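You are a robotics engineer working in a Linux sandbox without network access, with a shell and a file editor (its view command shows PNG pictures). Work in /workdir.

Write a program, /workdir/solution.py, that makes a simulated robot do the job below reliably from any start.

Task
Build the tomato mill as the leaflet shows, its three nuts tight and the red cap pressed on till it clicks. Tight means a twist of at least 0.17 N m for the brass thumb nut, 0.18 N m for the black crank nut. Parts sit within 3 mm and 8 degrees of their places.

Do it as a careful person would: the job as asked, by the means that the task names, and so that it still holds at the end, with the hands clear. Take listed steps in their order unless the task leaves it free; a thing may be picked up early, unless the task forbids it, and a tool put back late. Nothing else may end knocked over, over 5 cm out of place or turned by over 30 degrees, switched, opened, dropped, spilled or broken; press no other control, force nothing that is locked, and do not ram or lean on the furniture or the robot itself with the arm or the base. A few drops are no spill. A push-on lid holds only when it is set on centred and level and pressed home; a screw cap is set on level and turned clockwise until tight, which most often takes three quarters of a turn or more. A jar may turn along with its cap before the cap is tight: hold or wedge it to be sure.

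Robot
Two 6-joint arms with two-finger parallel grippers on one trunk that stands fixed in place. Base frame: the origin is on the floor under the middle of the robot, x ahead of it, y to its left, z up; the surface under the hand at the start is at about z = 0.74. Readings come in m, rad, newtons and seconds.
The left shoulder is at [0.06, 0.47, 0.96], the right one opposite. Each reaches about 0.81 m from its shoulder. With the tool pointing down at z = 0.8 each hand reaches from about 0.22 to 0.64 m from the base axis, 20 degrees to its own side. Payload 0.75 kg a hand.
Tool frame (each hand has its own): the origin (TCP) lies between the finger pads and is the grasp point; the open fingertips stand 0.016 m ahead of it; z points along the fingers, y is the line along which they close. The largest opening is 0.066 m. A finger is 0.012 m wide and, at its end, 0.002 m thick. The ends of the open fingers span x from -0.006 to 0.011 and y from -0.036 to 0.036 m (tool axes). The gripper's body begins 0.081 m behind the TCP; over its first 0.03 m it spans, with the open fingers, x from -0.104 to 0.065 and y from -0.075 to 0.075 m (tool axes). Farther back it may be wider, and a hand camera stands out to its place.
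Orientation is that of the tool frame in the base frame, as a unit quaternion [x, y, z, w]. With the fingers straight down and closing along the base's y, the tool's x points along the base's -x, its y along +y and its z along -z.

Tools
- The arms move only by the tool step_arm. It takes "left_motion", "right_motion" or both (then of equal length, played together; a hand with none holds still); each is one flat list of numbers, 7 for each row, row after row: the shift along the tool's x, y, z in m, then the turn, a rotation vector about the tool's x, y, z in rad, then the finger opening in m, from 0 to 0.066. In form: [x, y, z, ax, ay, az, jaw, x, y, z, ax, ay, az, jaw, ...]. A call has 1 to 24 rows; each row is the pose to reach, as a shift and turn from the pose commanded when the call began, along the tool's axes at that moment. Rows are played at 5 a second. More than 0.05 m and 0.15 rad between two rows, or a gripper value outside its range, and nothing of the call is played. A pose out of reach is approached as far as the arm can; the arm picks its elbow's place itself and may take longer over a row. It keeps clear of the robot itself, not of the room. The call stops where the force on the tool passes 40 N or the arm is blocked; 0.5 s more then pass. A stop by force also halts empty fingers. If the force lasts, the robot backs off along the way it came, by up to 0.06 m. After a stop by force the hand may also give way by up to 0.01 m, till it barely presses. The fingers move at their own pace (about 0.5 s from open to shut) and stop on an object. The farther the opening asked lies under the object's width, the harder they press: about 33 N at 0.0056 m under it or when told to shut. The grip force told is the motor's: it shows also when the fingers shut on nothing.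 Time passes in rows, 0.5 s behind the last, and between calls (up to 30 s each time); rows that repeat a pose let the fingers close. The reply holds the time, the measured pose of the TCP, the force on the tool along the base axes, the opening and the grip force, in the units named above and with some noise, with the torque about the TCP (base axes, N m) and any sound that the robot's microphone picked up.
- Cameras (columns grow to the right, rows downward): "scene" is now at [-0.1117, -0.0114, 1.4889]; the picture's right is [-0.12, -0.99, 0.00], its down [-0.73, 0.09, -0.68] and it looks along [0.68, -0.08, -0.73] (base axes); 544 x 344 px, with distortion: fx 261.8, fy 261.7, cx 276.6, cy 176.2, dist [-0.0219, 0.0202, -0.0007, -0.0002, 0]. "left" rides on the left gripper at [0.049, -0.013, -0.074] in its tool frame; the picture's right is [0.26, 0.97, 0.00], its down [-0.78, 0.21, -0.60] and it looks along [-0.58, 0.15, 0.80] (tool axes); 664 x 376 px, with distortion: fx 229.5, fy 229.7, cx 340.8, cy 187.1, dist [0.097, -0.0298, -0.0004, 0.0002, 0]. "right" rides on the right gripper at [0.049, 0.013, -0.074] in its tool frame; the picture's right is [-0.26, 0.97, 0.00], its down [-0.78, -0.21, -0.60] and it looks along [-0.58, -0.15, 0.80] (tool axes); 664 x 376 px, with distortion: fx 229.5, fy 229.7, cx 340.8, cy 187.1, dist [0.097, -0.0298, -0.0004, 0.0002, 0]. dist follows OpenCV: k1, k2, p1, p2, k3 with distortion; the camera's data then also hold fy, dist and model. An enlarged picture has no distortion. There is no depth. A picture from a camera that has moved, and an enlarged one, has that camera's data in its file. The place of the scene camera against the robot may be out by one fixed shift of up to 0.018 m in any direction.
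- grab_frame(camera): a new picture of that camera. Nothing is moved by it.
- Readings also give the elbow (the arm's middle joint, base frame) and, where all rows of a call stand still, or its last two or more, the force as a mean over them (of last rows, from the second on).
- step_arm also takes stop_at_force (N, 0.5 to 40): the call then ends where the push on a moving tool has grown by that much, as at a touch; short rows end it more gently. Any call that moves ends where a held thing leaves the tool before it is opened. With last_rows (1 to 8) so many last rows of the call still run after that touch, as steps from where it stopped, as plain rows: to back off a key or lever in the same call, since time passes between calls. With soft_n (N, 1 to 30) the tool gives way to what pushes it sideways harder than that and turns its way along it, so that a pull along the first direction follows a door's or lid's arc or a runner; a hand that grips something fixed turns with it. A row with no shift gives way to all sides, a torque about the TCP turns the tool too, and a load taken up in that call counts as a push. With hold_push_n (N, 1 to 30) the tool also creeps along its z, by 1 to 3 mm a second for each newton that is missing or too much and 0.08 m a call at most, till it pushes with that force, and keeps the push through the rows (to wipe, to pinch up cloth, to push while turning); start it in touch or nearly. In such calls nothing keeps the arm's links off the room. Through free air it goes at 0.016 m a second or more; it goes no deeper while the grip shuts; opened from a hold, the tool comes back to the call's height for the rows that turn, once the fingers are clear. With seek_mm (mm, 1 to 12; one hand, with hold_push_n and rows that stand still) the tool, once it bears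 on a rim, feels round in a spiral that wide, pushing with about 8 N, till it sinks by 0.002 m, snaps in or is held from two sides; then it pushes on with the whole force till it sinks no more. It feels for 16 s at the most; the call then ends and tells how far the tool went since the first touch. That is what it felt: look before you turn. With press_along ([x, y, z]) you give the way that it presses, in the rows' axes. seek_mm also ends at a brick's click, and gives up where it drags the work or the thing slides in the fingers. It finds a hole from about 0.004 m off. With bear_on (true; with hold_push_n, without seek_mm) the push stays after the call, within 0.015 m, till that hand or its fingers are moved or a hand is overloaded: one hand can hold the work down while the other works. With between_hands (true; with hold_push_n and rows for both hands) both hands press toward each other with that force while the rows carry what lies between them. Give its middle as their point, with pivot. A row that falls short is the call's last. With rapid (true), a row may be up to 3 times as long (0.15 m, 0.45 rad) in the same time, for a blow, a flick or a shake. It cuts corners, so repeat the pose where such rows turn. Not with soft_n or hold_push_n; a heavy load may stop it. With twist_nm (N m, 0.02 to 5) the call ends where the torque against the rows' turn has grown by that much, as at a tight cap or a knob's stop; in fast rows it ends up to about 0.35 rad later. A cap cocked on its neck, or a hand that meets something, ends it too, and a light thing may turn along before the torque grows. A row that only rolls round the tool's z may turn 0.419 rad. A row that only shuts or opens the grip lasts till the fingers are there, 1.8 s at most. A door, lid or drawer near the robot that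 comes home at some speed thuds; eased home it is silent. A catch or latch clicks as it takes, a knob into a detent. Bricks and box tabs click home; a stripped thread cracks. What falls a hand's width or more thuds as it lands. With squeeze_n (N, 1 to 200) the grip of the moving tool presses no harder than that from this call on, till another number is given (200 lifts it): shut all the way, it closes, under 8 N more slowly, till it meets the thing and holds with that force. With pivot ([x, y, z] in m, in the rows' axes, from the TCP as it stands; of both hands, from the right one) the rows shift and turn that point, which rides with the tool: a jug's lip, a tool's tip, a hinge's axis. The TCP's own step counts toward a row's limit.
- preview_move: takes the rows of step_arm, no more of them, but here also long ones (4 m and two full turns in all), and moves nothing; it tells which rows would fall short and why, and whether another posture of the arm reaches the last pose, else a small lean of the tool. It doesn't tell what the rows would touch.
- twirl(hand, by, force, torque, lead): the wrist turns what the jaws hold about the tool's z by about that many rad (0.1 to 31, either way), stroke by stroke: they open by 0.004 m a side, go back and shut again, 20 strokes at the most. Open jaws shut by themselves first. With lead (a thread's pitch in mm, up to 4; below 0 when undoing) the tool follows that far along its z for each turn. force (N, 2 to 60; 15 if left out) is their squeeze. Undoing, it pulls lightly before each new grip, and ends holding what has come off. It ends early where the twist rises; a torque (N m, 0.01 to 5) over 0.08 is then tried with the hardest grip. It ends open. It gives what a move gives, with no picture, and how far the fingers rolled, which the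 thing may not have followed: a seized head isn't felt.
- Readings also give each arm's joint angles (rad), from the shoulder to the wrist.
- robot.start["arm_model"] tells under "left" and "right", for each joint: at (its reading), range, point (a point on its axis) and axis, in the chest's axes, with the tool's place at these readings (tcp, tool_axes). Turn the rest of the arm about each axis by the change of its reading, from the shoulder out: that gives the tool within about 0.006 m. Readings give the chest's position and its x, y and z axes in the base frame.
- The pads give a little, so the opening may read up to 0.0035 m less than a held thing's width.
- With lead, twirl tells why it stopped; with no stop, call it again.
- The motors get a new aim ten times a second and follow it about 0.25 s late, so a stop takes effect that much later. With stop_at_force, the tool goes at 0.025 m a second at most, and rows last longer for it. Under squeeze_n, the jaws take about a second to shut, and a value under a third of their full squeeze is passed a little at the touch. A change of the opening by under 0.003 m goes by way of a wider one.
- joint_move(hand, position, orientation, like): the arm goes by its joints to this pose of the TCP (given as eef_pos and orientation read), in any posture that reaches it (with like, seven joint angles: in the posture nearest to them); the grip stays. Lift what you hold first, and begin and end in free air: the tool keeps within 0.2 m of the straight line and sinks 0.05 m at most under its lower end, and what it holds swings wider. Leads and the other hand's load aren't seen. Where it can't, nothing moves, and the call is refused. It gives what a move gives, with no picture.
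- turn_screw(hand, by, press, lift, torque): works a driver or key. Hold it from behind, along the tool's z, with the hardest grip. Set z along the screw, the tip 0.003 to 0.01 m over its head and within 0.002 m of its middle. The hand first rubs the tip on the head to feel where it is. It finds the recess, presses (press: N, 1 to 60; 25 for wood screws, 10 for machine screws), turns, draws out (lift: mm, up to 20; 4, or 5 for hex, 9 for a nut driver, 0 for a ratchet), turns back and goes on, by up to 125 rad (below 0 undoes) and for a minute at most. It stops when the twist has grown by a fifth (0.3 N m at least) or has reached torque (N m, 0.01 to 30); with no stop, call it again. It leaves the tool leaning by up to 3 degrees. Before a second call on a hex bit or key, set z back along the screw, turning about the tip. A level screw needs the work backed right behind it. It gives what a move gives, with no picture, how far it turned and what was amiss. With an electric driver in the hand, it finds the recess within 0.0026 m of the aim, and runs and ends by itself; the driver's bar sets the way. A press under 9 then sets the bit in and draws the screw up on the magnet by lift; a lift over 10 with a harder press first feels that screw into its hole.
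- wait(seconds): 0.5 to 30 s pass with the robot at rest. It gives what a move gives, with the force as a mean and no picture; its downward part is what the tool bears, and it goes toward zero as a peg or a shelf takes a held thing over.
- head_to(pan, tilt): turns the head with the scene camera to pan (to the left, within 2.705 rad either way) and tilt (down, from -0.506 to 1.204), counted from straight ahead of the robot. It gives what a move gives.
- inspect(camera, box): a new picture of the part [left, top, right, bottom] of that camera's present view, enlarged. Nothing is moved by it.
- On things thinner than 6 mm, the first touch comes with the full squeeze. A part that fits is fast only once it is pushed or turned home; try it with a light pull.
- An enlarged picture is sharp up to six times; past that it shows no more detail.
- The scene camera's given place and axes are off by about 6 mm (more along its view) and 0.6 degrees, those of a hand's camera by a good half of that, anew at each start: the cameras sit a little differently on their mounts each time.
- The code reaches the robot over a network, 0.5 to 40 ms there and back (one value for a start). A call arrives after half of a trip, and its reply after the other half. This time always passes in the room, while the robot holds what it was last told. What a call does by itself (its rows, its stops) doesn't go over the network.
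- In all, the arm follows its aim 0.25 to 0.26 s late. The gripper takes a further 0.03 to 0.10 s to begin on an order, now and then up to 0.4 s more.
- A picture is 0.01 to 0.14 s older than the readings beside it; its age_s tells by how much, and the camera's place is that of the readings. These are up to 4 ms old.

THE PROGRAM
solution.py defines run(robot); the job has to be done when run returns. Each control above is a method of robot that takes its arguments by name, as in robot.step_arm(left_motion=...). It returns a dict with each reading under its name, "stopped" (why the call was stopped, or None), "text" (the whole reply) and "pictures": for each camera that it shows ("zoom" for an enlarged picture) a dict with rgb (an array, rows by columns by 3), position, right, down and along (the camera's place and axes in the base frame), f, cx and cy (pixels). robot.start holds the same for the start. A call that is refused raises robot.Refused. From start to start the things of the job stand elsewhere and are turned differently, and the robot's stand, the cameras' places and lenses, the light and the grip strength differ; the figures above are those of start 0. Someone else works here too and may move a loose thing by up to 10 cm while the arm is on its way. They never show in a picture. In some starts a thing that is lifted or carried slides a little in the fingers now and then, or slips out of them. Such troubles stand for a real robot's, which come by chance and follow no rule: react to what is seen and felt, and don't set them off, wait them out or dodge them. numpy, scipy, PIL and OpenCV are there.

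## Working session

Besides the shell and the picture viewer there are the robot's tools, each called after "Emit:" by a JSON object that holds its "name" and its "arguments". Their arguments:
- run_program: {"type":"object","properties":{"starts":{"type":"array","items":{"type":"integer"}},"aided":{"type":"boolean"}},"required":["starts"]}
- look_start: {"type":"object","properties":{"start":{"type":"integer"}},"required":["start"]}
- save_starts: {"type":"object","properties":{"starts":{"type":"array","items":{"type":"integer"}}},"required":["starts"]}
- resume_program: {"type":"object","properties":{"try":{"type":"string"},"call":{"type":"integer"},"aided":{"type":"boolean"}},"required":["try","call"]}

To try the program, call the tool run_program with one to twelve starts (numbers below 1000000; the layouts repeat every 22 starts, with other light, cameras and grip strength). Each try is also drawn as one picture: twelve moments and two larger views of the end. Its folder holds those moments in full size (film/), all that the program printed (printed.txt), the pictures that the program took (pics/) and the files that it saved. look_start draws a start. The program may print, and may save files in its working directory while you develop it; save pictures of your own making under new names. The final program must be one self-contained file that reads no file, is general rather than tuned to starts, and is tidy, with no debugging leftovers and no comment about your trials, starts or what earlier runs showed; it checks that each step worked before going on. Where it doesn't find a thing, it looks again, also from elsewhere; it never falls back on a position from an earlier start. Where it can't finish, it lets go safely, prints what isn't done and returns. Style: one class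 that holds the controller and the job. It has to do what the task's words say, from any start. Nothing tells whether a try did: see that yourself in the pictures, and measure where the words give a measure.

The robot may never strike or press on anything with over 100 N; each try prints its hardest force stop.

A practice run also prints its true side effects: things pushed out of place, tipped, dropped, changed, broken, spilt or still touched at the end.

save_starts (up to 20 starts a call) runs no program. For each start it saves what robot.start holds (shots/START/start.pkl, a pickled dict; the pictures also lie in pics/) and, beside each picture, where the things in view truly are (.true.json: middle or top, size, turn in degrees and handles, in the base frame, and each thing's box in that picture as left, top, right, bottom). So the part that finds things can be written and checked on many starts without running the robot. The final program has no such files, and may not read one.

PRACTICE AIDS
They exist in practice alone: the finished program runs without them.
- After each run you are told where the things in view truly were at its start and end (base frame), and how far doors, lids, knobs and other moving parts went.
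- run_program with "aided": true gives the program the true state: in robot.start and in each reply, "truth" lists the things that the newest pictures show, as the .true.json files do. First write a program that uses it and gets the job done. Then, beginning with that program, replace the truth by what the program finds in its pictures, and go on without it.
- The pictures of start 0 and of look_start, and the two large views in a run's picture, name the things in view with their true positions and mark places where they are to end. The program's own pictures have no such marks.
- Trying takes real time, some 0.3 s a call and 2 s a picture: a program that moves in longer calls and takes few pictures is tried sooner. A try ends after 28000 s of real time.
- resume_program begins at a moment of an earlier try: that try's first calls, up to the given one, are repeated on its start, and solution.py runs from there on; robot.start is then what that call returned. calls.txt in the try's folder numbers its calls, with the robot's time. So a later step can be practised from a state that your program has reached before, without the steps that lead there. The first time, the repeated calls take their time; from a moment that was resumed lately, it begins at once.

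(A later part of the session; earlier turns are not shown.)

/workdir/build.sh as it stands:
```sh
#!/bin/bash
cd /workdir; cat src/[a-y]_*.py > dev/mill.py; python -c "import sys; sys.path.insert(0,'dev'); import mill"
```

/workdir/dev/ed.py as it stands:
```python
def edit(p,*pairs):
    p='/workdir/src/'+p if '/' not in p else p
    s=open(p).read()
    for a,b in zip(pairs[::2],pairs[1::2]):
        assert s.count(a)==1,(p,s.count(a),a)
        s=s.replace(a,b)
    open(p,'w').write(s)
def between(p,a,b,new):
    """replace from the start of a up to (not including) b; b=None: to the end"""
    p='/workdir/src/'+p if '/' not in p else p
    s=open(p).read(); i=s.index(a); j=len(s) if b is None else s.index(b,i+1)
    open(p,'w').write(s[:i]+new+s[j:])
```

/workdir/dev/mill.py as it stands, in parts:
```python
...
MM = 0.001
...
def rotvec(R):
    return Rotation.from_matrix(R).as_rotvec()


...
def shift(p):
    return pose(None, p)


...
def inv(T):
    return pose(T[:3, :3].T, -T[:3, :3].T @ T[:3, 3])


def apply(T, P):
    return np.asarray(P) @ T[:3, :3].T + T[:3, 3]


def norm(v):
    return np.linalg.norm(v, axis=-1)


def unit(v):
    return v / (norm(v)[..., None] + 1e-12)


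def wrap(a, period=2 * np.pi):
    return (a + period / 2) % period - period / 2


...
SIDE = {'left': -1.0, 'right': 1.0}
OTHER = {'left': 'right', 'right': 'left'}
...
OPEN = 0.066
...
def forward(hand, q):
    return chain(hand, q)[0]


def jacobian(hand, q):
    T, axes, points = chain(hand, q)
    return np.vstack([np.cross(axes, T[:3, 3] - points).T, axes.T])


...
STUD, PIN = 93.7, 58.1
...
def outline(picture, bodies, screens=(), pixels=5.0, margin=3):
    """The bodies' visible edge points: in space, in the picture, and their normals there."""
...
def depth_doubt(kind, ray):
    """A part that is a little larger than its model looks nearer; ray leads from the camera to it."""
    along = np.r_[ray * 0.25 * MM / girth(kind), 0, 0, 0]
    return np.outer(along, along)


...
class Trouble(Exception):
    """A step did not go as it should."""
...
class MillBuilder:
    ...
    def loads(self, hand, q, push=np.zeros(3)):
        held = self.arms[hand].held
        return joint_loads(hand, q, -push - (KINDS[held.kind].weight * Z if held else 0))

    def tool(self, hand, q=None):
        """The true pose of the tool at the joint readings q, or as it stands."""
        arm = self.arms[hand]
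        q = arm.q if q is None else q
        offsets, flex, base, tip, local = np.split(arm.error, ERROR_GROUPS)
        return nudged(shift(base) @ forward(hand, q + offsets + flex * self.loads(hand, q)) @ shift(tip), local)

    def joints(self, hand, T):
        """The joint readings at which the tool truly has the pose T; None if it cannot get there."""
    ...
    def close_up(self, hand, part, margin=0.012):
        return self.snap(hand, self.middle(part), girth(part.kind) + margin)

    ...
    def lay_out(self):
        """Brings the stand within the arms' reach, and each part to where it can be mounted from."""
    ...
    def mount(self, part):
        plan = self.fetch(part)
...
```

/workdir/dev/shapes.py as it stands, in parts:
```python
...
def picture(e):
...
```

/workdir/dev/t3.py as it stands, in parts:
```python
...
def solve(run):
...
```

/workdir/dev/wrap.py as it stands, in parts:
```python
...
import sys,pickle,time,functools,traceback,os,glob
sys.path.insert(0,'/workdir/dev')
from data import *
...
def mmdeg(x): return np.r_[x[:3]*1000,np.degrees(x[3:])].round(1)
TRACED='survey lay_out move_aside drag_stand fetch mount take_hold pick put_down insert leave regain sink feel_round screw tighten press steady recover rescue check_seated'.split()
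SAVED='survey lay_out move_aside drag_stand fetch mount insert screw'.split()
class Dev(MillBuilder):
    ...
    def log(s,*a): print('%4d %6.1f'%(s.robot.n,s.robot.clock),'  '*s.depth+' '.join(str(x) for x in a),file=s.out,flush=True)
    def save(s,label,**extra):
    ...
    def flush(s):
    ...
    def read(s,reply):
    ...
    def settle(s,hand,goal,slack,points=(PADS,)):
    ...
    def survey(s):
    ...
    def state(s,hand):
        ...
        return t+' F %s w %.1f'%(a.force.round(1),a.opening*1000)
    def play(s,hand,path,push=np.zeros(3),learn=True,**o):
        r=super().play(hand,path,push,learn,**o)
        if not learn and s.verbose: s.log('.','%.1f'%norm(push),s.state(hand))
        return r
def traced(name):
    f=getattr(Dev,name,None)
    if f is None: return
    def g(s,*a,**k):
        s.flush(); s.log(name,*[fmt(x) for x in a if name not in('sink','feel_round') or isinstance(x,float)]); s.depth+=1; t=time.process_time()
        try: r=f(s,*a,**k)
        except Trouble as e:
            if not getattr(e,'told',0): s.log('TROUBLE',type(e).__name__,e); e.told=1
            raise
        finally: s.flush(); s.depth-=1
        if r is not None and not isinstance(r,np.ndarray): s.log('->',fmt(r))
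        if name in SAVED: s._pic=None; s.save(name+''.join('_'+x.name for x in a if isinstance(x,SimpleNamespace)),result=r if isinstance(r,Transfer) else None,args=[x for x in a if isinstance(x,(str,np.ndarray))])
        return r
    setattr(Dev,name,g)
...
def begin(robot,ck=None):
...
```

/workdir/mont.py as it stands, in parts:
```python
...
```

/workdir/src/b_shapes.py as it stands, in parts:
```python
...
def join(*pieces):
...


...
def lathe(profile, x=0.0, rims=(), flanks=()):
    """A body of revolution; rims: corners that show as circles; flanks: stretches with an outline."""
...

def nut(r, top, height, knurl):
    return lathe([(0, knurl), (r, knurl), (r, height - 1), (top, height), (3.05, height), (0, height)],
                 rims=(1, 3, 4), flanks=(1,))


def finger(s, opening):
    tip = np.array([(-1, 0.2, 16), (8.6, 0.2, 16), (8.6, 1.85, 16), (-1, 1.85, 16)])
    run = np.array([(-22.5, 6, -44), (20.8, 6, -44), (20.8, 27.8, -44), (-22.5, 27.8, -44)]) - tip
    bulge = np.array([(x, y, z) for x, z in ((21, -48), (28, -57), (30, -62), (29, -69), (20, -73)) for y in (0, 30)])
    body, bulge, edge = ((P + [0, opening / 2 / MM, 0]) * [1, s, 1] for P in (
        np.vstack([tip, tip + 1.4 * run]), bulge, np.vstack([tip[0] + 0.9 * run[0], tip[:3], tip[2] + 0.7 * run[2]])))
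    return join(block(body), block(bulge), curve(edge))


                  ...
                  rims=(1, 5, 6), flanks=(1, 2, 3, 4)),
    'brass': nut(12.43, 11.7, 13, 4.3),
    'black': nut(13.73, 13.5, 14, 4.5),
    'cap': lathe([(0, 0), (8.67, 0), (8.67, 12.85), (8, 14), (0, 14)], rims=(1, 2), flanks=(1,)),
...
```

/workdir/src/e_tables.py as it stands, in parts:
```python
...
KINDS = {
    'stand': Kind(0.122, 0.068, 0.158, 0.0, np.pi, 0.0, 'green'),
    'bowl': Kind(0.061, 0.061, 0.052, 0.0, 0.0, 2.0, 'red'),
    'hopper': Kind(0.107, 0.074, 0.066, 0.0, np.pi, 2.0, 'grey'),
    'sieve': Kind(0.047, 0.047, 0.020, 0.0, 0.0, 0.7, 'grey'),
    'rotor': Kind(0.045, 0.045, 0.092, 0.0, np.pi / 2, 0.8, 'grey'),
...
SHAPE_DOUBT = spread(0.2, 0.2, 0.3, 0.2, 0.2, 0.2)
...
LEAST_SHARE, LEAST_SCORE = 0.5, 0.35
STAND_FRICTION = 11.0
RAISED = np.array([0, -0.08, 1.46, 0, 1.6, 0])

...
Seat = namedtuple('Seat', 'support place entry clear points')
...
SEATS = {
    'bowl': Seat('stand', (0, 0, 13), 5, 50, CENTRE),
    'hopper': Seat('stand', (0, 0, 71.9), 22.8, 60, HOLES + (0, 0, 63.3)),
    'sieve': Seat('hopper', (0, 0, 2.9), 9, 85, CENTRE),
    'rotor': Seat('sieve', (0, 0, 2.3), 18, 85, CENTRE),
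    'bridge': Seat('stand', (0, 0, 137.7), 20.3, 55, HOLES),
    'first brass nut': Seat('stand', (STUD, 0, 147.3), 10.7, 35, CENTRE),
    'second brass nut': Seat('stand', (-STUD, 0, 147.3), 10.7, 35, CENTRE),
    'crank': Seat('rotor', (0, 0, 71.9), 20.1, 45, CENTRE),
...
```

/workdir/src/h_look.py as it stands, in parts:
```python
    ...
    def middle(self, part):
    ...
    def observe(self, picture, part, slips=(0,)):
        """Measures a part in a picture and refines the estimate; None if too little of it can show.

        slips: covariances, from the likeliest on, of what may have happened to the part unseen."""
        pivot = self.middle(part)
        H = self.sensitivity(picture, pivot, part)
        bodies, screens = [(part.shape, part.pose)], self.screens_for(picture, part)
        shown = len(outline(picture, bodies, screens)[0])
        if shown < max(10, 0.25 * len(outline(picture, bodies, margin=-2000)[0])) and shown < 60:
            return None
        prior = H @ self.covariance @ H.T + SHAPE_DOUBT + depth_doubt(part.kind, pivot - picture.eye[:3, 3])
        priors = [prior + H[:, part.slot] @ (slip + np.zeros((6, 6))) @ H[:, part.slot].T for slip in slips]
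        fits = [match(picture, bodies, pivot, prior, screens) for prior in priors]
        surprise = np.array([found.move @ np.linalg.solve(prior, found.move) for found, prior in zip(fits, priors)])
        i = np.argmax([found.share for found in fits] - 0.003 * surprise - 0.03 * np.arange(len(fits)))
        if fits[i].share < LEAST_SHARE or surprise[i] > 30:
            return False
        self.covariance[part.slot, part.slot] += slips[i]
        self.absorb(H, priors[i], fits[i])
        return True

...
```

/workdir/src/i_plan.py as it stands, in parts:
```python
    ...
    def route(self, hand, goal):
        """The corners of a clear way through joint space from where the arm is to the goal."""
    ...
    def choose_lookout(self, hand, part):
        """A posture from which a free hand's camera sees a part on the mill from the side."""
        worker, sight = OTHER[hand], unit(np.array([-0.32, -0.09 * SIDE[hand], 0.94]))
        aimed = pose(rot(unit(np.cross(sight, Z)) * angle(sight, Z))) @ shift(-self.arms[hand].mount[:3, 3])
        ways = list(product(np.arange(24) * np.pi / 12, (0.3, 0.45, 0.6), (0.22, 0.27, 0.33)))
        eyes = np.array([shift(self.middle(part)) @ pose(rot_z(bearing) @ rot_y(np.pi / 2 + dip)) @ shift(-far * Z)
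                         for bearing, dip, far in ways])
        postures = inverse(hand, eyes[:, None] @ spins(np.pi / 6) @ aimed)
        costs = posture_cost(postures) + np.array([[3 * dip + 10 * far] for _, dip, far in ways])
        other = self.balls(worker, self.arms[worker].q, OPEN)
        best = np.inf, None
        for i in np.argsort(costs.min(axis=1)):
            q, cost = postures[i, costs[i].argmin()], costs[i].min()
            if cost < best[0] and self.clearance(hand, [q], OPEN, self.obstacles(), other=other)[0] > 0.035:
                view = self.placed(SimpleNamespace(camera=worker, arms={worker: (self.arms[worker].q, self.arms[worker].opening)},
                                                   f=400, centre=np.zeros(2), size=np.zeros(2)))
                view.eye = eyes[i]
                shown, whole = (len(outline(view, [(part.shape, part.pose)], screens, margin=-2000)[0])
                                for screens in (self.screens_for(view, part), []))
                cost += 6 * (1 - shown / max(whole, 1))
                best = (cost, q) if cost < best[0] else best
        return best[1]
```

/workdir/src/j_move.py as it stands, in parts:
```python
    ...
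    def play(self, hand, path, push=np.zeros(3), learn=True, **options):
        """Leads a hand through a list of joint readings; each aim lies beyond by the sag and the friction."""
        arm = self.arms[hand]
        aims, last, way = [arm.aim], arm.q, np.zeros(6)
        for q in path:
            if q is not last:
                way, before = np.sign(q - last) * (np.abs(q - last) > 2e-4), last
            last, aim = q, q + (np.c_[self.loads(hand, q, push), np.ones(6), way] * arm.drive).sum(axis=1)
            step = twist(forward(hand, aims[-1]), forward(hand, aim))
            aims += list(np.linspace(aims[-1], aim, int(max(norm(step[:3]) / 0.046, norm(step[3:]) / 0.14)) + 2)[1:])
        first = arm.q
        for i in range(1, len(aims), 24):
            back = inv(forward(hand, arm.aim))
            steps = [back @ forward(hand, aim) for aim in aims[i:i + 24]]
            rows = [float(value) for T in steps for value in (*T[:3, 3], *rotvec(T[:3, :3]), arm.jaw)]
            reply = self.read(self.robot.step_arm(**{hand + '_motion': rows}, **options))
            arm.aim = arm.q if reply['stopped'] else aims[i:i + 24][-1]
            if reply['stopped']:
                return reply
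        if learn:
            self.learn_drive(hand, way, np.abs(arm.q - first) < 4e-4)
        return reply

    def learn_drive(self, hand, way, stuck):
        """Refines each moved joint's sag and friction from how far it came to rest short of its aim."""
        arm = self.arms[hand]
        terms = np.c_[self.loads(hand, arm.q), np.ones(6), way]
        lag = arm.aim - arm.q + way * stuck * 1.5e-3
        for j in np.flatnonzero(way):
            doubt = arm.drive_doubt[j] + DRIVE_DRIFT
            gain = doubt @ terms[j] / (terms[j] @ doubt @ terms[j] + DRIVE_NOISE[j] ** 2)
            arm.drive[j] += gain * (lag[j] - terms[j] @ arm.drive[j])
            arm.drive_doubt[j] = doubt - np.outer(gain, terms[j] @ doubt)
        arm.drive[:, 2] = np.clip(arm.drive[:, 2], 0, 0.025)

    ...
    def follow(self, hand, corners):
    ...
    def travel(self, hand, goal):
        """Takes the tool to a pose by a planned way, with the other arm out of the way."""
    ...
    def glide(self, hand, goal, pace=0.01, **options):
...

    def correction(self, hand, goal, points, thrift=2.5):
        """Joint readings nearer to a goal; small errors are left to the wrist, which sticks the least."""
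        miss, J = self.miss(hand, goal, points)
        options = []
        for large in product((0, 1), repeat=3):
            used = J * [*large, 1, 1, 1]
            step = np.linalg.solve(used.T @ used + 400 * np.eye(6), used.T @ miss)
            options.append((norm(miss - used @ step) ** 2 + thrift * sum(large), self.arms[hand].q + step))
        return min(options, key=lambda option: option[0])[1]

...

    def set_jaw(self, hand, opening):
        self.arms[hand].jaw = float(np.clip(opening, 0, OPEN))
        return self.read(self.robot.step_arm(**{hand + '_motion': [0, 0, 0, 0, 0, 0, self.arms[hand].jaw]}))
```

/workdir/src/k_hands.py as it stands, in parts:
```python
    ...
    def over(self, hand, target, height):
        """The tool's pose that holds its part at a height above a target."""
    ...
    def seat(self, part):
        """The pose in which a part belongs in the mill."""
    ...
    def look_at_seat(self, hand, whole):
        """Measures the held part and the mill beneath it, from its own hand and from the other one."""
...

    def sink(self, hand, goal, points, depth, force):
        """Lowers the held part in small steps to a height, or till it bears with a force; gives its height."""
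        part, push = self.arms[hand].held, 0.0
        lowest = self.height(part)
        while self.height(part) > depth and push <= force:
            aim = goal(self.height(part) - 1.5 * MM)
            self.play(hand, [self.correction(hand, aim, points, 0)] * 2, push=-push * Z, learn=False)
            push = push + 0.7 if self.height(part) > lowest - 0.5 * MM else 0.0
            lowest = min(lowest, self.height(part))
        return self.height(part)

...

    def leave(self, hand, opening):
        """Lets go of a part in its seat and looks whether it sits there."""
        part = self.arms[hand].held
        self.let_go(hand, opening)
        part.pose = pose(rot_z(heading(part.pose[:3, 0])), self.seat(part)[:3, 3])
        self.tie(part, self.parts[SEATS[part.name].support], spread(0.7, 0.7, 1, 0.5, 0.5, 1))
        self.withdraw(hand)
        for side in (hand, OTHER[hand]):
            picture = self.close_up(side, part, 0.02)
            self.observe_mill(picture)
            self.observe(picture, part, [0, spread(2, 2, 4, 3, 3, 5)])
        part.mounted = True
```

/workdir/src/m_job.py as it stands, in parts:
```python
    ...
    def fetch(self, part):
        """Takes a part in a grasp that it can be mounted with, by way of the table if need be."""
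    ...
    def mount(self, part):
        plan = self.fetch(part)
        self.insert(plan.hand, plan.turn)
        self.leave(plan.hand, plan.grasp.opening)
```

```bash
cd /workdir; cat > /tmp/e.py <<'EOF'
import sys; sys.path.insert(0,'/workdir/dev')
from ed import *
between('j_move.py',"        first = arm.q\n        for i in range(1, len(aims), 24):","    def learn_drive",'''        first, reply = arm.q, self.send(hand, aims[1:], **options)
        if learn and not reply['stopped']:
            self.learn_drive(hand, way, np.abs(arm.q - first) < 4e-4)
        return reply

    def send(self, hand, aims, **options):
        """Plays one row for each aim of the joints."""
        arm = self.arms[hand]
        for i in range(0, len(aims), 24):
            back = inv(forward(hand, arm.aim))
            steps = [back @ forward(hand, aim) for aim in aims[i:i + 24]]
            rows = [float(value) for T in steps for value in (*T[:3, 3], *rotvec(T[:3, :3]), arm.jaw)]
            reply = self.read(self.robot.step_arm(**{hand + '_motion': rows}, **options))
            arm.aim = arm.q if reply['stopped'] else aims[i:i + 24][-1]
            if reply['stopped']:
                break
        return reply

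''')
edit('j_move.py',"def correction(self, hand, goal, points, thrift=2.5):","def correction(self, hand, goal, points):","+ thrift * sum(large)","+ 2.5 * sum(large)",
"""            if q is not last:
                way, before = np.sign(q - last) * (np.abs(q - last) > 2e-4), last
""","""            if q is not last:
                way = np.sign(q - last) * (np.abs(q - last) > 2e-4)
""",
"    def set_jaw(",'''    def steer(self, hand, goal, points, drop):
        """A small step: the aim sinks by drop, and the wrist's aim moves against what the tool is off the goal."""
        arm = self.arms[hand]
        miss, J = self.miss(hand, goal, points)
        trim = np.linalg.solve(J[:, 3:].T @ J[:, 3:] + 400 * np.eye(3), J[:, 3:].T @ miss)
        rest = (arm.q + self.loads(hand, arm.q) * arm.drive[:, 0] + arm.drive[:, 1])[3:]
        aim = arm.aim + np.linalg.solve(jacobian(hand, arm.q + arm.error[:6]), np.r_[0, 0, -drop, 0, 0, 0])
        aim[3:] = np.clip(aim[3:] + 0.7 * trim, rest - WRIST_LEAD, rest + WRIST_LEAD)
        return self.send(hand, [aim])

    def set_jaw(''')
edit('e_tables.py',"STAND_FRICTION = 11.0\n","STAND_FRICTION, WRIST_LEAD, SOFTNESS = 11.0, 0.018, 3.3 * MM\n",
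"'rotor': Seat('sieve', (0, 0, 2.3), 18,","'rotor': Seat('sieve', (0, 0, 4.3), 16,",
"(0, 0, 137.7), 20.3","(0, 0, 138.1), 19.9","(STUD, 0, 147.3), 10.7","(STUD, 0, 147.7), 10.3","(-STUD, 0, 147.3), 10.7","(-STUD, 0, 147.7), 10.3")
between('k_hands.py',"    def sink(self","    def leave(",'''    def sink(self, hand, goal, entry, force):
        """Lowers the held part till it bears with a force, feeling round if that is short of its seat."""
        part = self.arms[hand].held
        points = apply(part.in_hand, np.array(SEATS[part.name].points) * MM)
        aimed, felt, waited = self.height(part), 0, 0
        while felt < 24:
            height = self.height(part)
            bearing = height - aimed > force * SOFTNESS
            if height < -3 * MM or bearing and height < 2 * MM:
                break
            felt += bearing
            round_about = 0.4 * MM * np.sqrt(felt) * np.array([np.cos(2.4 * felt), np.sin(2.4 * felt), 0])
            target = goal(height, round_about * bearing)
            off = norm((apply(target, points) - apply(self.tool(hand), points))[:, :2]).max()
            wait = entry - MM < height < entry + 3 * MM and off > 0.6 * MM and waited < 8
            waited += wait
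            drop = 0 if bearing or wait else 3 * MM if height < entry - 3 * MM else 1.5 * MM
            aimed -= drop
            self.steer(hand, target, points, drop)
        return self.height(part)

    def hover(self, hand, goal, height):
        """Brings the held part over its seat, looks once more, and sets the large joints going downward."""
        self.glide(hand, goal(height + 0.004), 0.005)
        self.look_at_seat(hand, False)
        part = self.arms[hand].held
        self.settle(hand, goal(height + 0.004), 4, apply(part.in_hand, np.array(SEATS[part.name].points) * MM))
        self.glide(hand, goal(height), 0.002)

    def approach(self, hand, turn):
        """Carries the held part over the mill and posts the other hand's camera; gives its goal by height."""
        part, other = self.arms[hand].held, OTHER[hand]

        def goal(height, aside=np.zeros(3)):
            return self.over(hand, shift(aside) @ self.seat(part) @ turn, height)

        self.travel(hand, goal(SEATS[part.name].clear * MM))
        self.set_jaw(other, OPEN)
        self.follow(other, self.route(other, self.choose_lookout(other, part)))
        self.look_at_seat(hand, True)
        return goal

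    def insert(self, hand, goal):
        """Lowers the held part into its seat."""
        part = self.arms[hand].held
        entry = SEATS[part.name].entry * MM
        for _ in range(3):
            self.hover(hand, goal, entry + 0.005)
            if self.sink(hand, goal, entry, 1.5) < 0.003:
                return
        raise Trouble('the %s does not go into its place' % part.name)

''')
edit('m_job.py',"self.insert(plan.hand, plan.turn)","self.insert(plan.hand, self.approach(plan.hand, plan.turn))")
edit('i_plan.py',"unit(np.array([-0.32, -0.09 * SIDE[hand], 0.94]))","unit(np.array([-0.42, -0.11 * SIDE[hand], 0.9]))",
"(0.22, 0.27, 0.33)","(0.25, 0.3, 0.35)","eyes = np.array([shift(self.middle(part)) @","focus = self.seat(part)[:3, 3] + [0, 0, SEATS[part.name].entry * MM + KINDS[part.kind].height / 2 - 0.02]\n        eyes = np.array([shift(focus) @")
edit('h_look.py',"""        shown = len(outline(picture, bodies, screens)[0])
        if shown < max(10, 0.25 * len(outline(picture, bodies, margin=-2000)[0])) and shown < 60:
            return None
        prior = H @ self.covariance @ H.T + SHAPE_DOUBT + depth_doubt(part.kind, pivot - picture.eye[:3, 3])
""","""        prior, enough = H @ self.covariance @ H.T + SHAPE_DOUBT, 14
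        if np.trace(prior[:3, :3]) > (2.5 * MM) ** 2 or len(slips) > 1:
            enough = np.clip(0.25 * len(outline(picture, bodies, margin=-2000)[0]), 10, 60)
        if len(outline(picture, bodies, screens)[0]) < enough:
            return None
        prior += depth_doubt(part.kind, pivot - picture.eye[:3, 3])
""")
W='/workdir/dev/wrap.py'
between(W,"    def play(s,hand","def traced",'''    def steer(s,hand,goal,points,drop):
        r=super().steer(hand,goal,points,drop); p=s.arms[hand].held
        if p: T=p.pose; G=s.seat(p); s.trail=getattr(s,'trail',[])+['%s%.1f,%.1f,%.1f'%('v' if drop else '',*((T-G)[:3,3]*1000))]
        return r
    def sink(s,hand,*a,**k):
        s.trail=[]; r=super().sink(hand,*a,**k); s.log(' '.join(s.trail)); s.log(s.state(hand)); return r
''')
edit(W,"sink feel_round screw","sink screw","fetch mount insert screw'","fetch mount approach insert screw'","mount take_hold pick put_down insert leave","mount pick put_down approach insert leave")
EOF
python /tmp/e.py; ./build.sh; sed -i 's/W:-230/W:-900/' lg
cat > solution.py <<'EOF'
import sys; sys.path.insert(0,'/workdir/dev')
from wrap import *
def run(robot):
    m=begin(robot,'018_start18/ck_0486')
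    try:
        part=m.parts['first brass nut']; plan=m.fetch(part); h=plan.hand; goal=m.approach(h,plan.turn)
        m.hover(h,goal,0.0153); m.look_at_seat(h,False); m.flush(); m.save('hover',h=h,turn=plan.turn); print(m.arms[h].q)
    except Exception: print(traceback.format_exc()[-300:])
EOF
```

```text
(no output)
```

Emit:
{"name": "resume_program", "arguments": {"try": "018_start18", "call": 486}}

```text
start 18: the program ran to its end; ended at 680 s after 31 calls; force stops 0; side effects: mill nut is still touched; picture: runs/020_start18/film.png
truly, at the start (base frame, m): tomato mill stand middle [0.398, 0.05, 0.819], turned -90.0 degrees; sauce bowl middle [0.282, 0.274, 0.766], turned -172.0 degrees; mill hopper middle [0.328, -0.292, 0.773], turned 112.0 degrees; sieve disc middle [0.301, 0.473, 0.75], turned -121.0 degrees; mill rotor middle [0.463, 0.291, 0.786], turned -88.0 degrees; mill bridge middle [0.26, 0.035, 0.745], turned -100.0 degrees; mill crank middle [0.572, -0.313, 0.767], turned -70.0 degrees; wooden grip middle [0.499, 0.045, 0.758], turned 159.0 degrees; brass thumb nut middle [0.549, 0.252, 0.746], turned 0.0 degrees; brass thumb nut middle [0.492, -0.337, 0.746], turned -158.0 degrees; black crank nut middle [0.532, -0.034, 0.747], turned -3.0 degrees; red grip cap middle [0.513, -0.149, 0.747], turned 146.0 degrees; tomato mill leaflet middle [0.713, -0.067, 0.873], turned -92.0 degrees
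truly, at the end (base frame, m): tomato mill stand middle [0.352, -0.004, 0.819], turned -106.0 degrees; sauce bowl middle [0.353, -0.008, 0.784], turned 142.0 degrees; mill hopper middle [0.356, -0.012, 0.83], turned -112.0 degrees; sieve disc middle [0.353, -0.013, 0.81], turned 52.0 degrees; mill rotor middle [0.361, -0.008, 0.849], turned -112.0 degrees; mill bridge middle [0.352, -0.004, 0.886], turned -106.0 degrees; mill crank middle [0.572, -0.313, 0.767], turned -70.0 degrees; wooden grip middle [0.499, 0.045, 0.758], turned 159.0 degrees; brass thumb nut middle [0.378, 0.086, 0.908], turned 14.0 degrees; brass thumb nut middle [0.492, -0.337, 0.746], turned -158.0 degrees; black crank nut middle [0.479, -0.094, 0.747], turned 56.0 degrees; tomato mill leaflet middle [0.713, -0.067, 0.873], turned -92.0 degrees
[ 0.88  0.57  1.2  -0.06  1.43  0.06]
```

```bash
cd /workdir; ./lg 020; ls runs/020*/*.pkl;  python mont.py v/a.png 2 0.8 $(ls runs/020_start18/ov/* | tail -8 | sed -n '1,4p;7,8p')
```

```text
486  fetch first brass nut
486  pick first brass nut left G(tilt 0.00)
490  see l brass 0.68/157
492  see l brass 0.83/52
494  see l brass 0.70/207 0.5 -0.1 -1.6 0.1 0 0
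495  settle 2 [-0.3 -0.5 1.4 -0.1 0. 0.2]
497  settle 1 [-0.3 -0.5 1.1 -0. 0.2 -0.1]
500  see l brass*0 0.67/180 0.9 -1.1 -0.9 0.5 -0 -0
500  -> T(0.3 left G(tilt 0.00))
500  approach left [0. 0. 0.]
505  see l stand 0.92/148 ; bowl 0.55/31 ; NO hopper 0.19/157 0.3 -0.5 -3 0.3 -0.1 -0; NO sieve 0.36/25 ; rotor 0.56/71 0.1 0.3 -1 0.1 -0.1 -0.1; NO bridge 0.49/166 -0.2 -1 -1.3 0.1 -0.3 0.2
506  see r stand 0.71/129 -0.2 -0.4 0.8 0.2 0 0.2; NO bowl 0.39/79 ; NO hopper 0.25/179 -0.7 -0 -0.9 0.2 -0.1 -0; NO rotor 0.18/94 ; NO bridge 0.25/135 -0.5 -0 0.9 0 -0.2 0.2
507  see l brass*0 0.72/184 ; stand 1.00/44 ; NO hopper 0.15/81 ; NO rotor 0.38/69 ; bridge 0.53/176 0.4 -1 -0.3 -0.4 0.2 0.6
508  see r stand 0.89/38 ; NO bridge 0.00/0 ; brass*0 0.93/108 -1.9 2.9 -1 -0.1 -0.2 0
508  -> .
510  see l brass*0 0.65/184 ; stand 0.98/49 ; NO hopper 0.14/173 ; NO rotor 0.40/93 1.8 -0.1 0.1 0.1 -0.4 -0.3; bridge 0.52/174
512  see r stand 0.91/44 ; NO hopper 0.00/0 ; NO bridge 0.40/279 -0.7 0.3 0.2 -1.7 0.3 -0.3; brass*0 0.97/111 -3 5.5 -1.4 0 -0 -0
514  settle 3 [-0.1 0.5 -1.2 0.2 -0.1 0.1]
516  see l brass*0 0.67/184 ; stand 1.00/42 ; NO hopper 0.17/119 ; NO rotor 0.41/87 ; bridge 0.60/184
517  see r stand 0.93/44 ; NO bridge 0.41/276 -0.5 0.2 0.2 -1.5 0.3 -0.3; brass*0 0.97/110 -3 5.4 -0.9 0.1 -0.1 -0
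runs/020_start18/ck_0500_fetch_first_brass_nut.pkl
runs/020_start18/ck_0508_approach.pkl
runs/020_start18/ck_0517_hover.pkl
```

View /workdir/v/a.png

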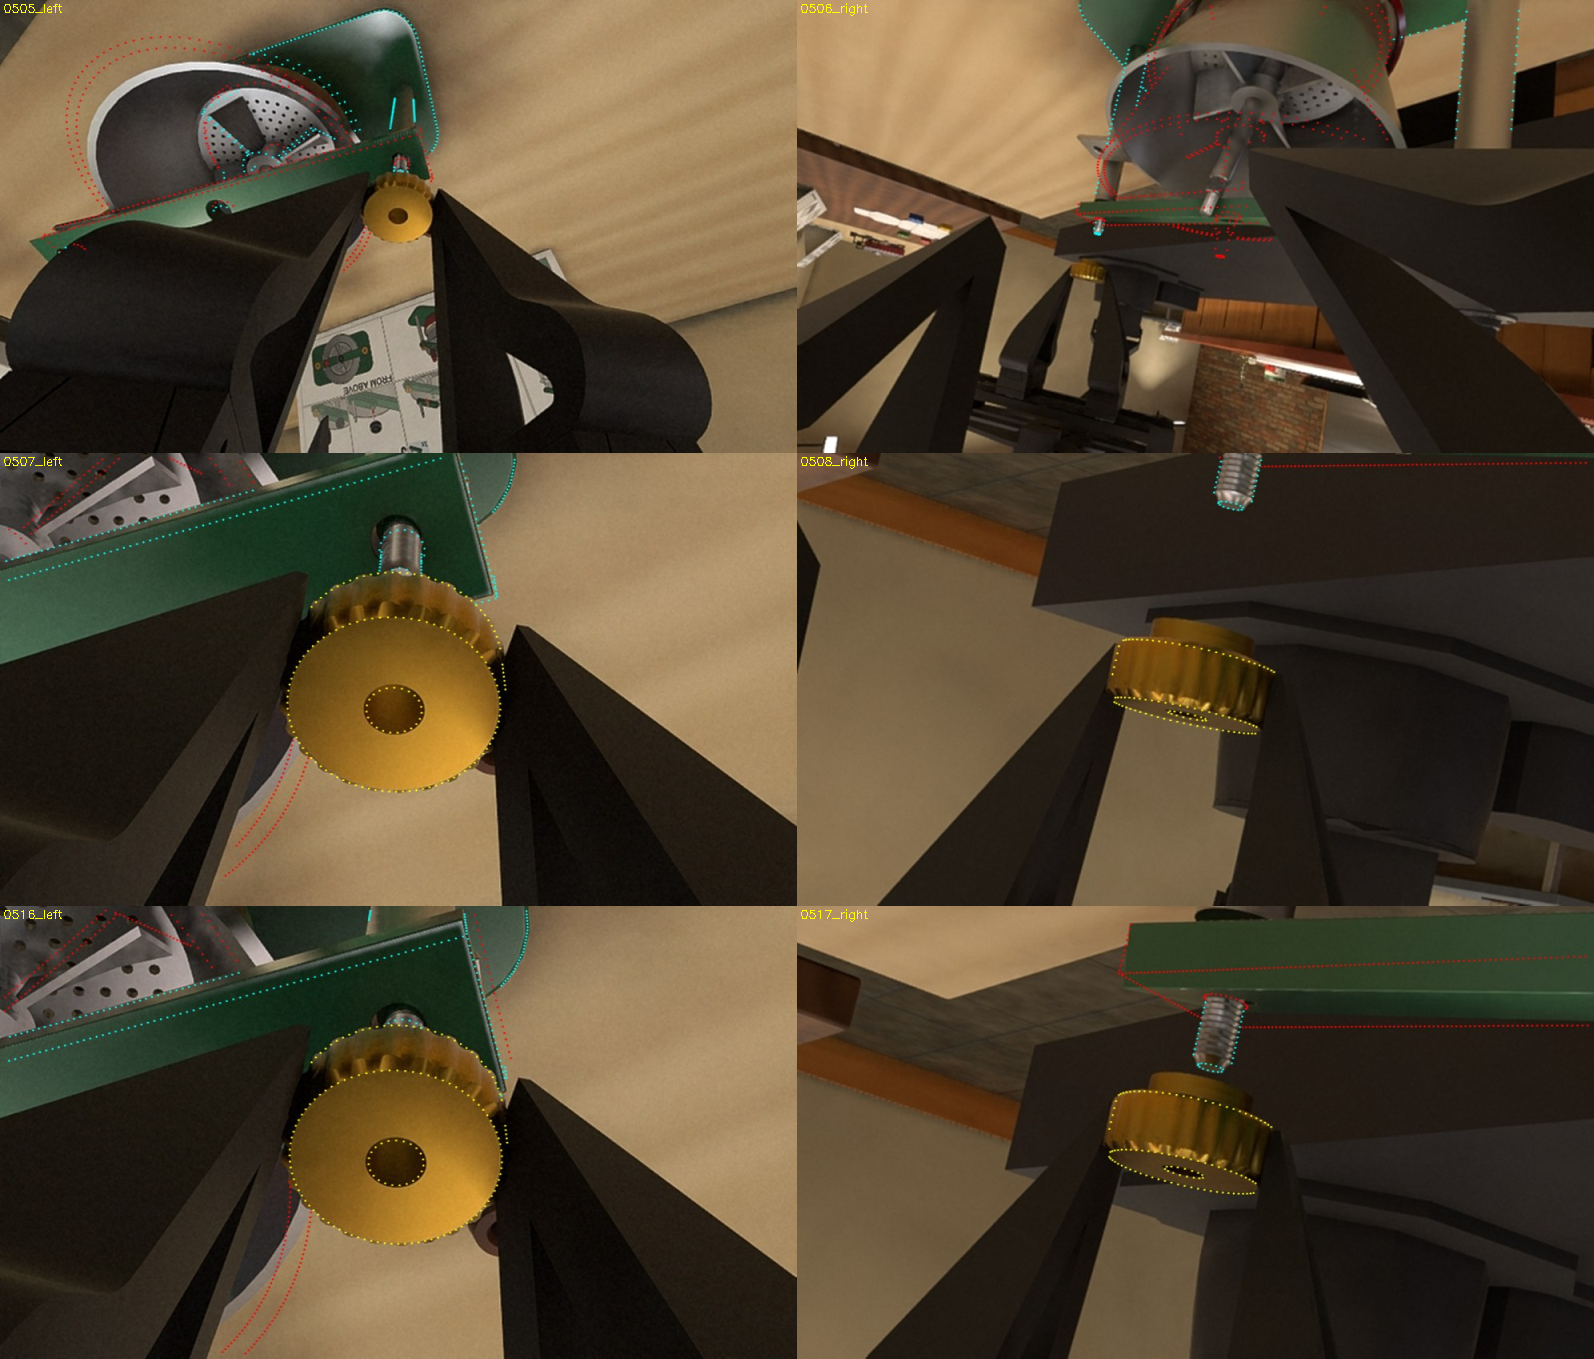

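```bash
cd /workdir; for n in 117 118 160 161 162 174 256 486; do for r in 016 017 018 020; do grep -h "^$n " runs/${r}_start18/calls.txt | tr '\n' ' '; done; echo; done; diff <(head -486 runs/018_start18/calls.txt) <(head -486 runs/020_start18/calls.txt) | head; ls runs/020_start18 runs/020_start18/pics | head -30; cat runs/020_start18/printed.txt
```

```text
117 162.9 s inspect 117 162.9 s inspect 117 162.9 s inspect 117 162.9 s inspect 
118 163.8 s step_arm 118 163.7 s step_arm 118 163.7 s step_arm 118 163.7 s step_arm 
160 217.9 s inspect 160 218.0 s inspect 160 218.0 s inspect 
161 222.8 s step_arm 161 222.8 s step_arm 161 222.8 s step_arm 
162 223.7 s step_arm 162 223.7 s step_arm 162 223.7 s step_arm 
174 236.4 s step_arm 174 236.0 s inspect 174 236.0 s inspect 
256 322.0 s step_arm 256 342.7 s step_arm 256 342.5 s step_arm 
486 637.6 s inspect 486 637.4 s inspect 
196,277c196,277
< 196 278.8 s step_arm
< 197 279.7 s step_arm
< 198 280.6 s step_arm
< 199 281.5 s step_arm
< 200 282.5 s step_arm
< 201 283.4 s step_arm
< 202 284.5 s step_arm
< 203 284.6 s inspect
< 204 285.4 s inspect
runs/020_start18:
calls.txt
ck_0500_fetch_first_brass_nut.pkl
ck_0508_approach.pkl
ck_0517_hover.pkl
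film
film.png
log.txt
ov
pics
printed.txt
solution.py

runs/020_start18/pics:
538_zoom.json
538_zoom.png
543_zoom.json
543_zoom.png
544_zoom.json
544_zoom.png
546_zoom.json
546_zoom.png
553_zoom.json
553_zoom.png
558_zoom.json
558_zoom.png
559_zoom.json
559_zoom.png
560_zoom.json
560_zoom.png
[ 0.88  0.57  1.2  -0.06  1.43  0.06]
```

View /workdir/runs/020_start18/film.png

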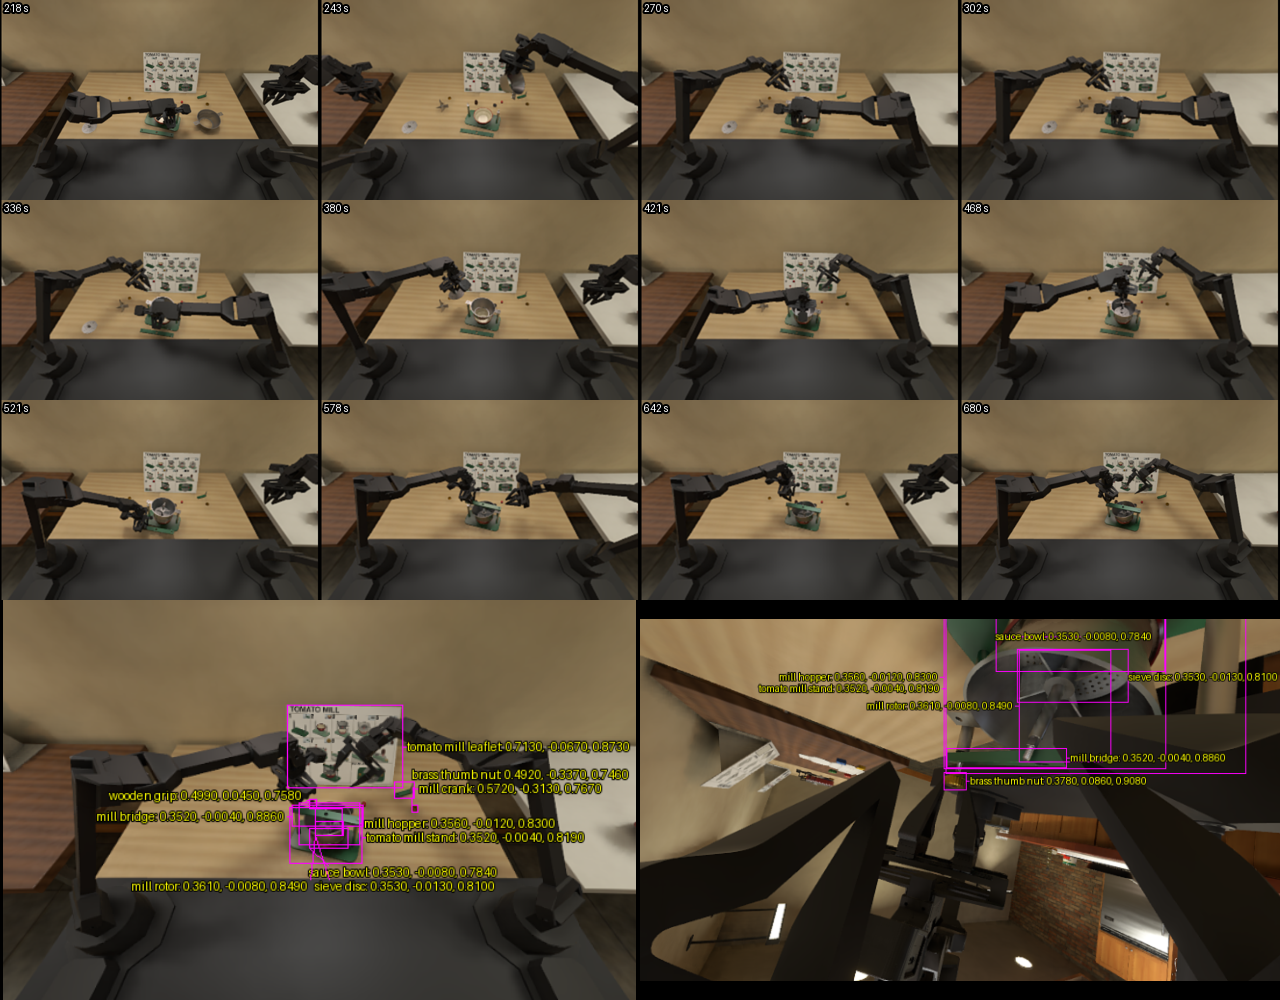

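```bash
cd /workdir; cat > /tmp/e.py <<'EOF'
import sys; sys.path.insert(0,'/workdir/dev')
from ed import *
between('b_shapes.py',"def nut(","def finger(",'''def nut(r, top, height, knurl):
    return lathe([(0, 0), (8, 0), (8, knurl), (r, knurl), (r, height - 1), (top, height), (3.05, height), (0, height)],
                 rims=(1, 3, 5, 6), flanks=(1, 3))


''')
edit('b_shapes.py',"nut(12.43, 11.7, 13, 4.3)","nut(12.6, 11.7, 13, 4.0)","nut(13.73, 13.5, 14, 4.5)","nut(14.0, 13.5, 14, 4.0)")
edit('i_plan.py',"other=other)[0] > 0.035:","other=other)[0] > 0.05:")
EOF
python /tmp/e.py; ./build.sh
cat > solution.py <<'EOF'
import sys; sys.path.insert(0,'/workdir/dev')
from wrap import *
def run(robot):
    m=begin(robot)
    try:
        m.survey(); m.lay_out()
        for name in ['bowl','hopper','sieve','rotor','bridge']: m.mount(m.parts[name])
        part=m.parts['first brass nut']; plan=m.fetch(part); h=plan.hand; goal=m.approach(h,plan.turn)
        m.hover(h,goal,0.0153); m.sink(h,goal,0.0103,1.5); m.look_at_seat(h,False); m.log(m.state(h),m.arms[h].q.round(2))
        for k in range(5):
            r=m.read(m.robot.twirl(hand=h,by=(6.3,20,31,31,31)[k],force=15,torque=0.25,lead=1.0)); m.log(m.state(h),m.arms[h].q.round(2))
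            if k==0: m.log(r['text'])
            m.close_up(OTHER[h],part,0.02); m.close_up(h,part)
    except Exception as e: m.log(traceback.format_exc()); print(repr(e))
EOF
```

```text
(no output)
```

Emit:
{"name": "run_program", "arguments": {"starts": [18,0,3,5]}}

```text
start 18: the program ran to its end; ended at 1004 s after 630 calls; force stops 0; side effects: none; picture: runs/021_start18/film.png
truly, at the start (base frame, m): tomato mill stand middle [0.398, 0.05, 0.819], turned -90.0 degrees; sauce bowl middle [0.282, 0.274, 0.766], turned -172.0 degrees; mill hopper middle [0.328, -0.292, 0.773], turned 112.0 degrees; sieve disc middle [0.301, 0.473, 0.75], turned -121.0 degrees; mill rotor middle [0.463, 0.291, 0.786], turned -88.0 degrees; mill bridge middle [0.26, 0.035, 0.745], turned -100.0 degrees; mill crank middle [0.572, -0.313, 0.767], turned -70.0 degrees; wooden grip middle [0.499, 0.045, 0.758], turned 159.0 degrees; brass thumb nut middle [0.549, 0.252, 0.746], turned 0.0 degrees; brass thumb nut middle [0.492, -0.337, 0.746], turned -158.0 degrees; black crank nut middle [0.532, -0.034, 0.747], turned -3.0 degrees; red grip cap middle [0.513, -0.149, 0.747], turned 146.0 degrees; tomato mill leaflet middle [0.713, -0.067, 0.873], turned -92.0 degrees
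truly, at the end (base frame, m): tomato mill stand middle [0.352, -0.004, 0.819], turned -106.0 degrees; sauce bowl middle [0.353, -0.005, 0.78], turned 141.0 degrees; mill hopper middle [0.353, -0.003, 0.845], turned -106.0 degrees; sieve disc middle [0.353, -0.003, 0.825], turned 42.0 degrees; mill rotor middle [0.353, -0.003, 0.865], turned -108.0 degrees; mill bridge middle [0.352, -0.004, 0.883], turned -107.0 degrees; mill crank middle [0.572, -0.313, 0.767], turned -70.0 degrees; wooden grip middle [0.499, 0.045, 0.758], turned 159.0 degrees; brass thumb nut middle [0.378, 0.087, 0.896], turned -52.0 degrees; brass thumb nut middle [0.492, -0.337, 0.746], turned -158.0 degrees; black crank nut middle [0.478, -0.097, 0.747], turned 49.0 degrees; red grip cap middle [0.513, -0.149, 0.747], turned 146.0 degrees; tomato mill leaflet middle [0.713, -0.067, 0.873], turned -92.0 degrees

start 0: the program ran to its end; ended at 629 s after 518 calls; force stops 0; side effects: none; picture: runs/021_start0/film.png
truly, at the start (base frame, m): tomato mill stand middle [0.459, -0.091, 0.819], turned -96.0 degrees; sauce bowl middle [0.392, 0.136, 0.766], turned -88.0 degrees; mill hopper middle [0.367, -0.386, 0.773], turned -83.0 degrees; sieve disc middle [0.417, 0.336, 0.75], turned 123.0 degrees; mill rotor middle [0.618, 0.056, 0.786], turned -159.0 degrees; mill bridge middle [0.332, -0.085, 0.745], turned -96.0 degrees; mill crank middle [0.628, -0.112, 0.767], turned -90.0 degrees; wooden grip middle [0.267, -0.139, 0.758], turned -94.0 degrees; brass thumb nut middle [0.287, 0.172, 0.746], turned 144.0 degrees; brass thumb nut middle [0.612, -0.241, 0.746], turned -87.0 degrees; black crank nut middle [0.619, -0.397, 0.747], turned 97.0 degrees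; red grip cap middle [0.532, -0.341, 0.747], turned 61.0 degrees
truly, at the end (base frame, m): tomato mill stand middle [0.375, -0.072, 0.819], turned -85.0 degrees; sauce bowl middle [0.392, 0.136, 0.766], turned -88.0 degrees; mill hopper middle [0.367, -0.386, 0.773], turned -83.0 degrees; sieve disc middle [0.417, 0.336, 0.75], turned 123.0 degrees; mill rotor middle [0.618, 0.056, 0.786], turned -159.0 degrees; mill bridge middle [0.51, -0.597, 0.745], turned 165.0 degrees; mill crank middle [0.628, -0.112, 0.767], turned -90.0 degrees; wooden grip middle [0.267, -0.139, 0.758], turned -94.0 degrees; brass thumb nut middle [0.287, 0.172, 0.746], turned 144.0 degrees; brass thumb nut middle [0.541, -0.228, 0.746], turned -102.0 degrees; black crank nut middle [0.619, -0.397, 0.747], turned 97.0 degrees; red grip cap middle [0.532, -0.341, 0.747], turned 61.0 degrees; tomato mill leaflet middle [0.813, -0.192, 0.873], turned -94.0 degrees
Trouble('the stand does not come within reach')

start 3: the program ran to its end; ended at 607 s after 543 calls; force stops 0; side effects: none; picture: runs/021_start3/film.png
truly, at the start (base frame, m): tomato mill stand middle [0.446, -0.003, 0.819], turned -95.0 degrees; sauce bowl middle [0.334, 0.289, 0.766], turned -167.0 degrees; mill hopper middle [0.354, -0.349, 0.773], turned -99.0 degrees; sieve disc middle [0.594, 0.339, 0.75], turned -62.0 degrees; mill rotor middle [0.592, 0.202, 0.786], turned -168.0 degrees; mill bridge middle [0.308, -0.04, 0.745], turned -101.0 degrees; mill crank middle [0.582, -0.213, 0.767], turned -90.0 degrees; wooden grip middle [0.585, 0.075, 0.758], turned -79.0 degrees; brass thumb nut middle [0.423, 0.462, 0.746], turned -4.0 degrees; brass thumb nut middle [0.392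, -0.167, 0.746], turned 11.0 degrees; black crank nut middle [0.559, -0.001, 0.747], turned -34.0 degrees; red grip cap middle [0.526, -0.309, 0.747], turned 80.0 degrees
truly, at the end (base frame, m): tomato mill stand middle [0.373, -0.026, 0.819], turned -51.0 degrees; sauce bowl middle [0.334, 0.289, 0.766], turned -167.0 degrees; mill hopper middle [0.354, -0.349, 0.773], turned -99.0 degrees; sieve disc middle [0.594, 0.339, 0.75], turned -62.0 degrees; mill rotor middle [0.592, 0.202, 0.786], turned -168.0 degrees; mill bridge middle [0.592, -0.447, 0.745], turned -180.0 degrees; mill crank middle [0.582, -0.213, 0.767], turned -90.0 degrees; wooden grip middle [0.585, 0.075, 0.758], turned -79.0 degrees; brass thumb nut middle [0.423, 0.462, 0.746], turned -4.0 degrees; brass thumb nut middle [0.446, -0.2, 0.746], turned 26.0 degrees; black crank nut middle [0.273, -0.149, 0.747], turned -79.0 degrees; red grip cap middle [0.526, -0.309, 0.747], turned 80.0 degrees
Trouble('the stand does not come within reach')

start 5: the program ran to its end; ended at 597 s after 524 calls; force stops 0; side effects: none; picture: runs/021_start5/film.png
truly, at the start (base frame, m): tomato mill stand middle [0.468, 0.038, 0.819], turned 89.0 degrees; sauce bowl middle [0.381, 0.278, 0.766], turned 117.0 degrees; mill hopper middle [0.348, -0.214, 0.773], turned 85.0 degrees; sieve disc middle [0.476, 0.492, 0.75], turned 41.0 degrees; mill rotor middle [0.563, 0.304, 0.786], turned -8.0 degrees; mill bridge middle [0.312, 0.018, 0.745], turned -63.0 degrees; mill crank middle [0.49, -0.335, 0.767], turned 36.0 degrees; wooden grip middle [0.571, -0.172, 0.758], turned 29.0 degrees; brass thumb nut middle [0.369, 0.44, 0.746], turned 53.0 degrees; brass thumb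 nut middle [0.68, -0.264, 0.746], turned -131.0 degrees; black crank nut middle [0.513, -0.163, 0.747], turned 114.0 degrees; red grip cap middle [0.599, -0.062, 0.747], turned -156.0 degrees
truly, at the end (base frame, m): tomato mill stand middle [0.327, 0.019, 0.819], turned 147.0 degrees; sauce bowl middle [0.381, 0.278, 0.766], turned 117.0 degrees; mill hopper middle [0.348, -0.214, 0.773], turned 85.0 degrees; sieve disc middle [0.476, 0.492, 0.75], turned 41.0 degrees; mill rotor middle [0.563, 0.304, 0.786], turned -8.0 degrees; mill bridge middle [0.569, -0.467, 0.745], turned -180.0 degrees; mill crank middle [0.49, -0.335, 0.767], turned 36.0 degrees; wooden grip middle [0.571, -0.172, 0.758], turned 29.0 degrees; brass thumb nut middle [0.369, 0.44, 0.746], turned 53.0 degrees; brass thumb nut middle [0.598, -0.296, 0.746], turned -160.0 degrees; black crank nut middle [0.513, -0.163, 0.747], turned 114.0 degrees; red grip cap middle [0.599, -0.062, 0.747], turned -156.0 degrees; tomato mill leaflet middle [0.804, 0.119, 0.873], turned -80.0 degrees
Trouble('the stand does not come within reach')
```

```bash
cd /workdir; for s in 18 0 3 5; do echo == $s; ./lg 021_start$s/ | grep  "LEFT\|TROUBLE\|!\|move_aside\|drag_stand\| sink\|Error" | cut -c1-300; done
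```

```text
== 18
== 0
== 3
== 5cat: '/workdir/runs/021_start18/*/log.txt': No such file or directory
cat: '/workdir/runs/021_start0/*/log.txt': No such file or directory
cat: '/workdir/runs/021_start3/*/log.txt': No such file or directory
cat: '/workdir/runs/021_start5/*/log.txt': No such file or directory
```

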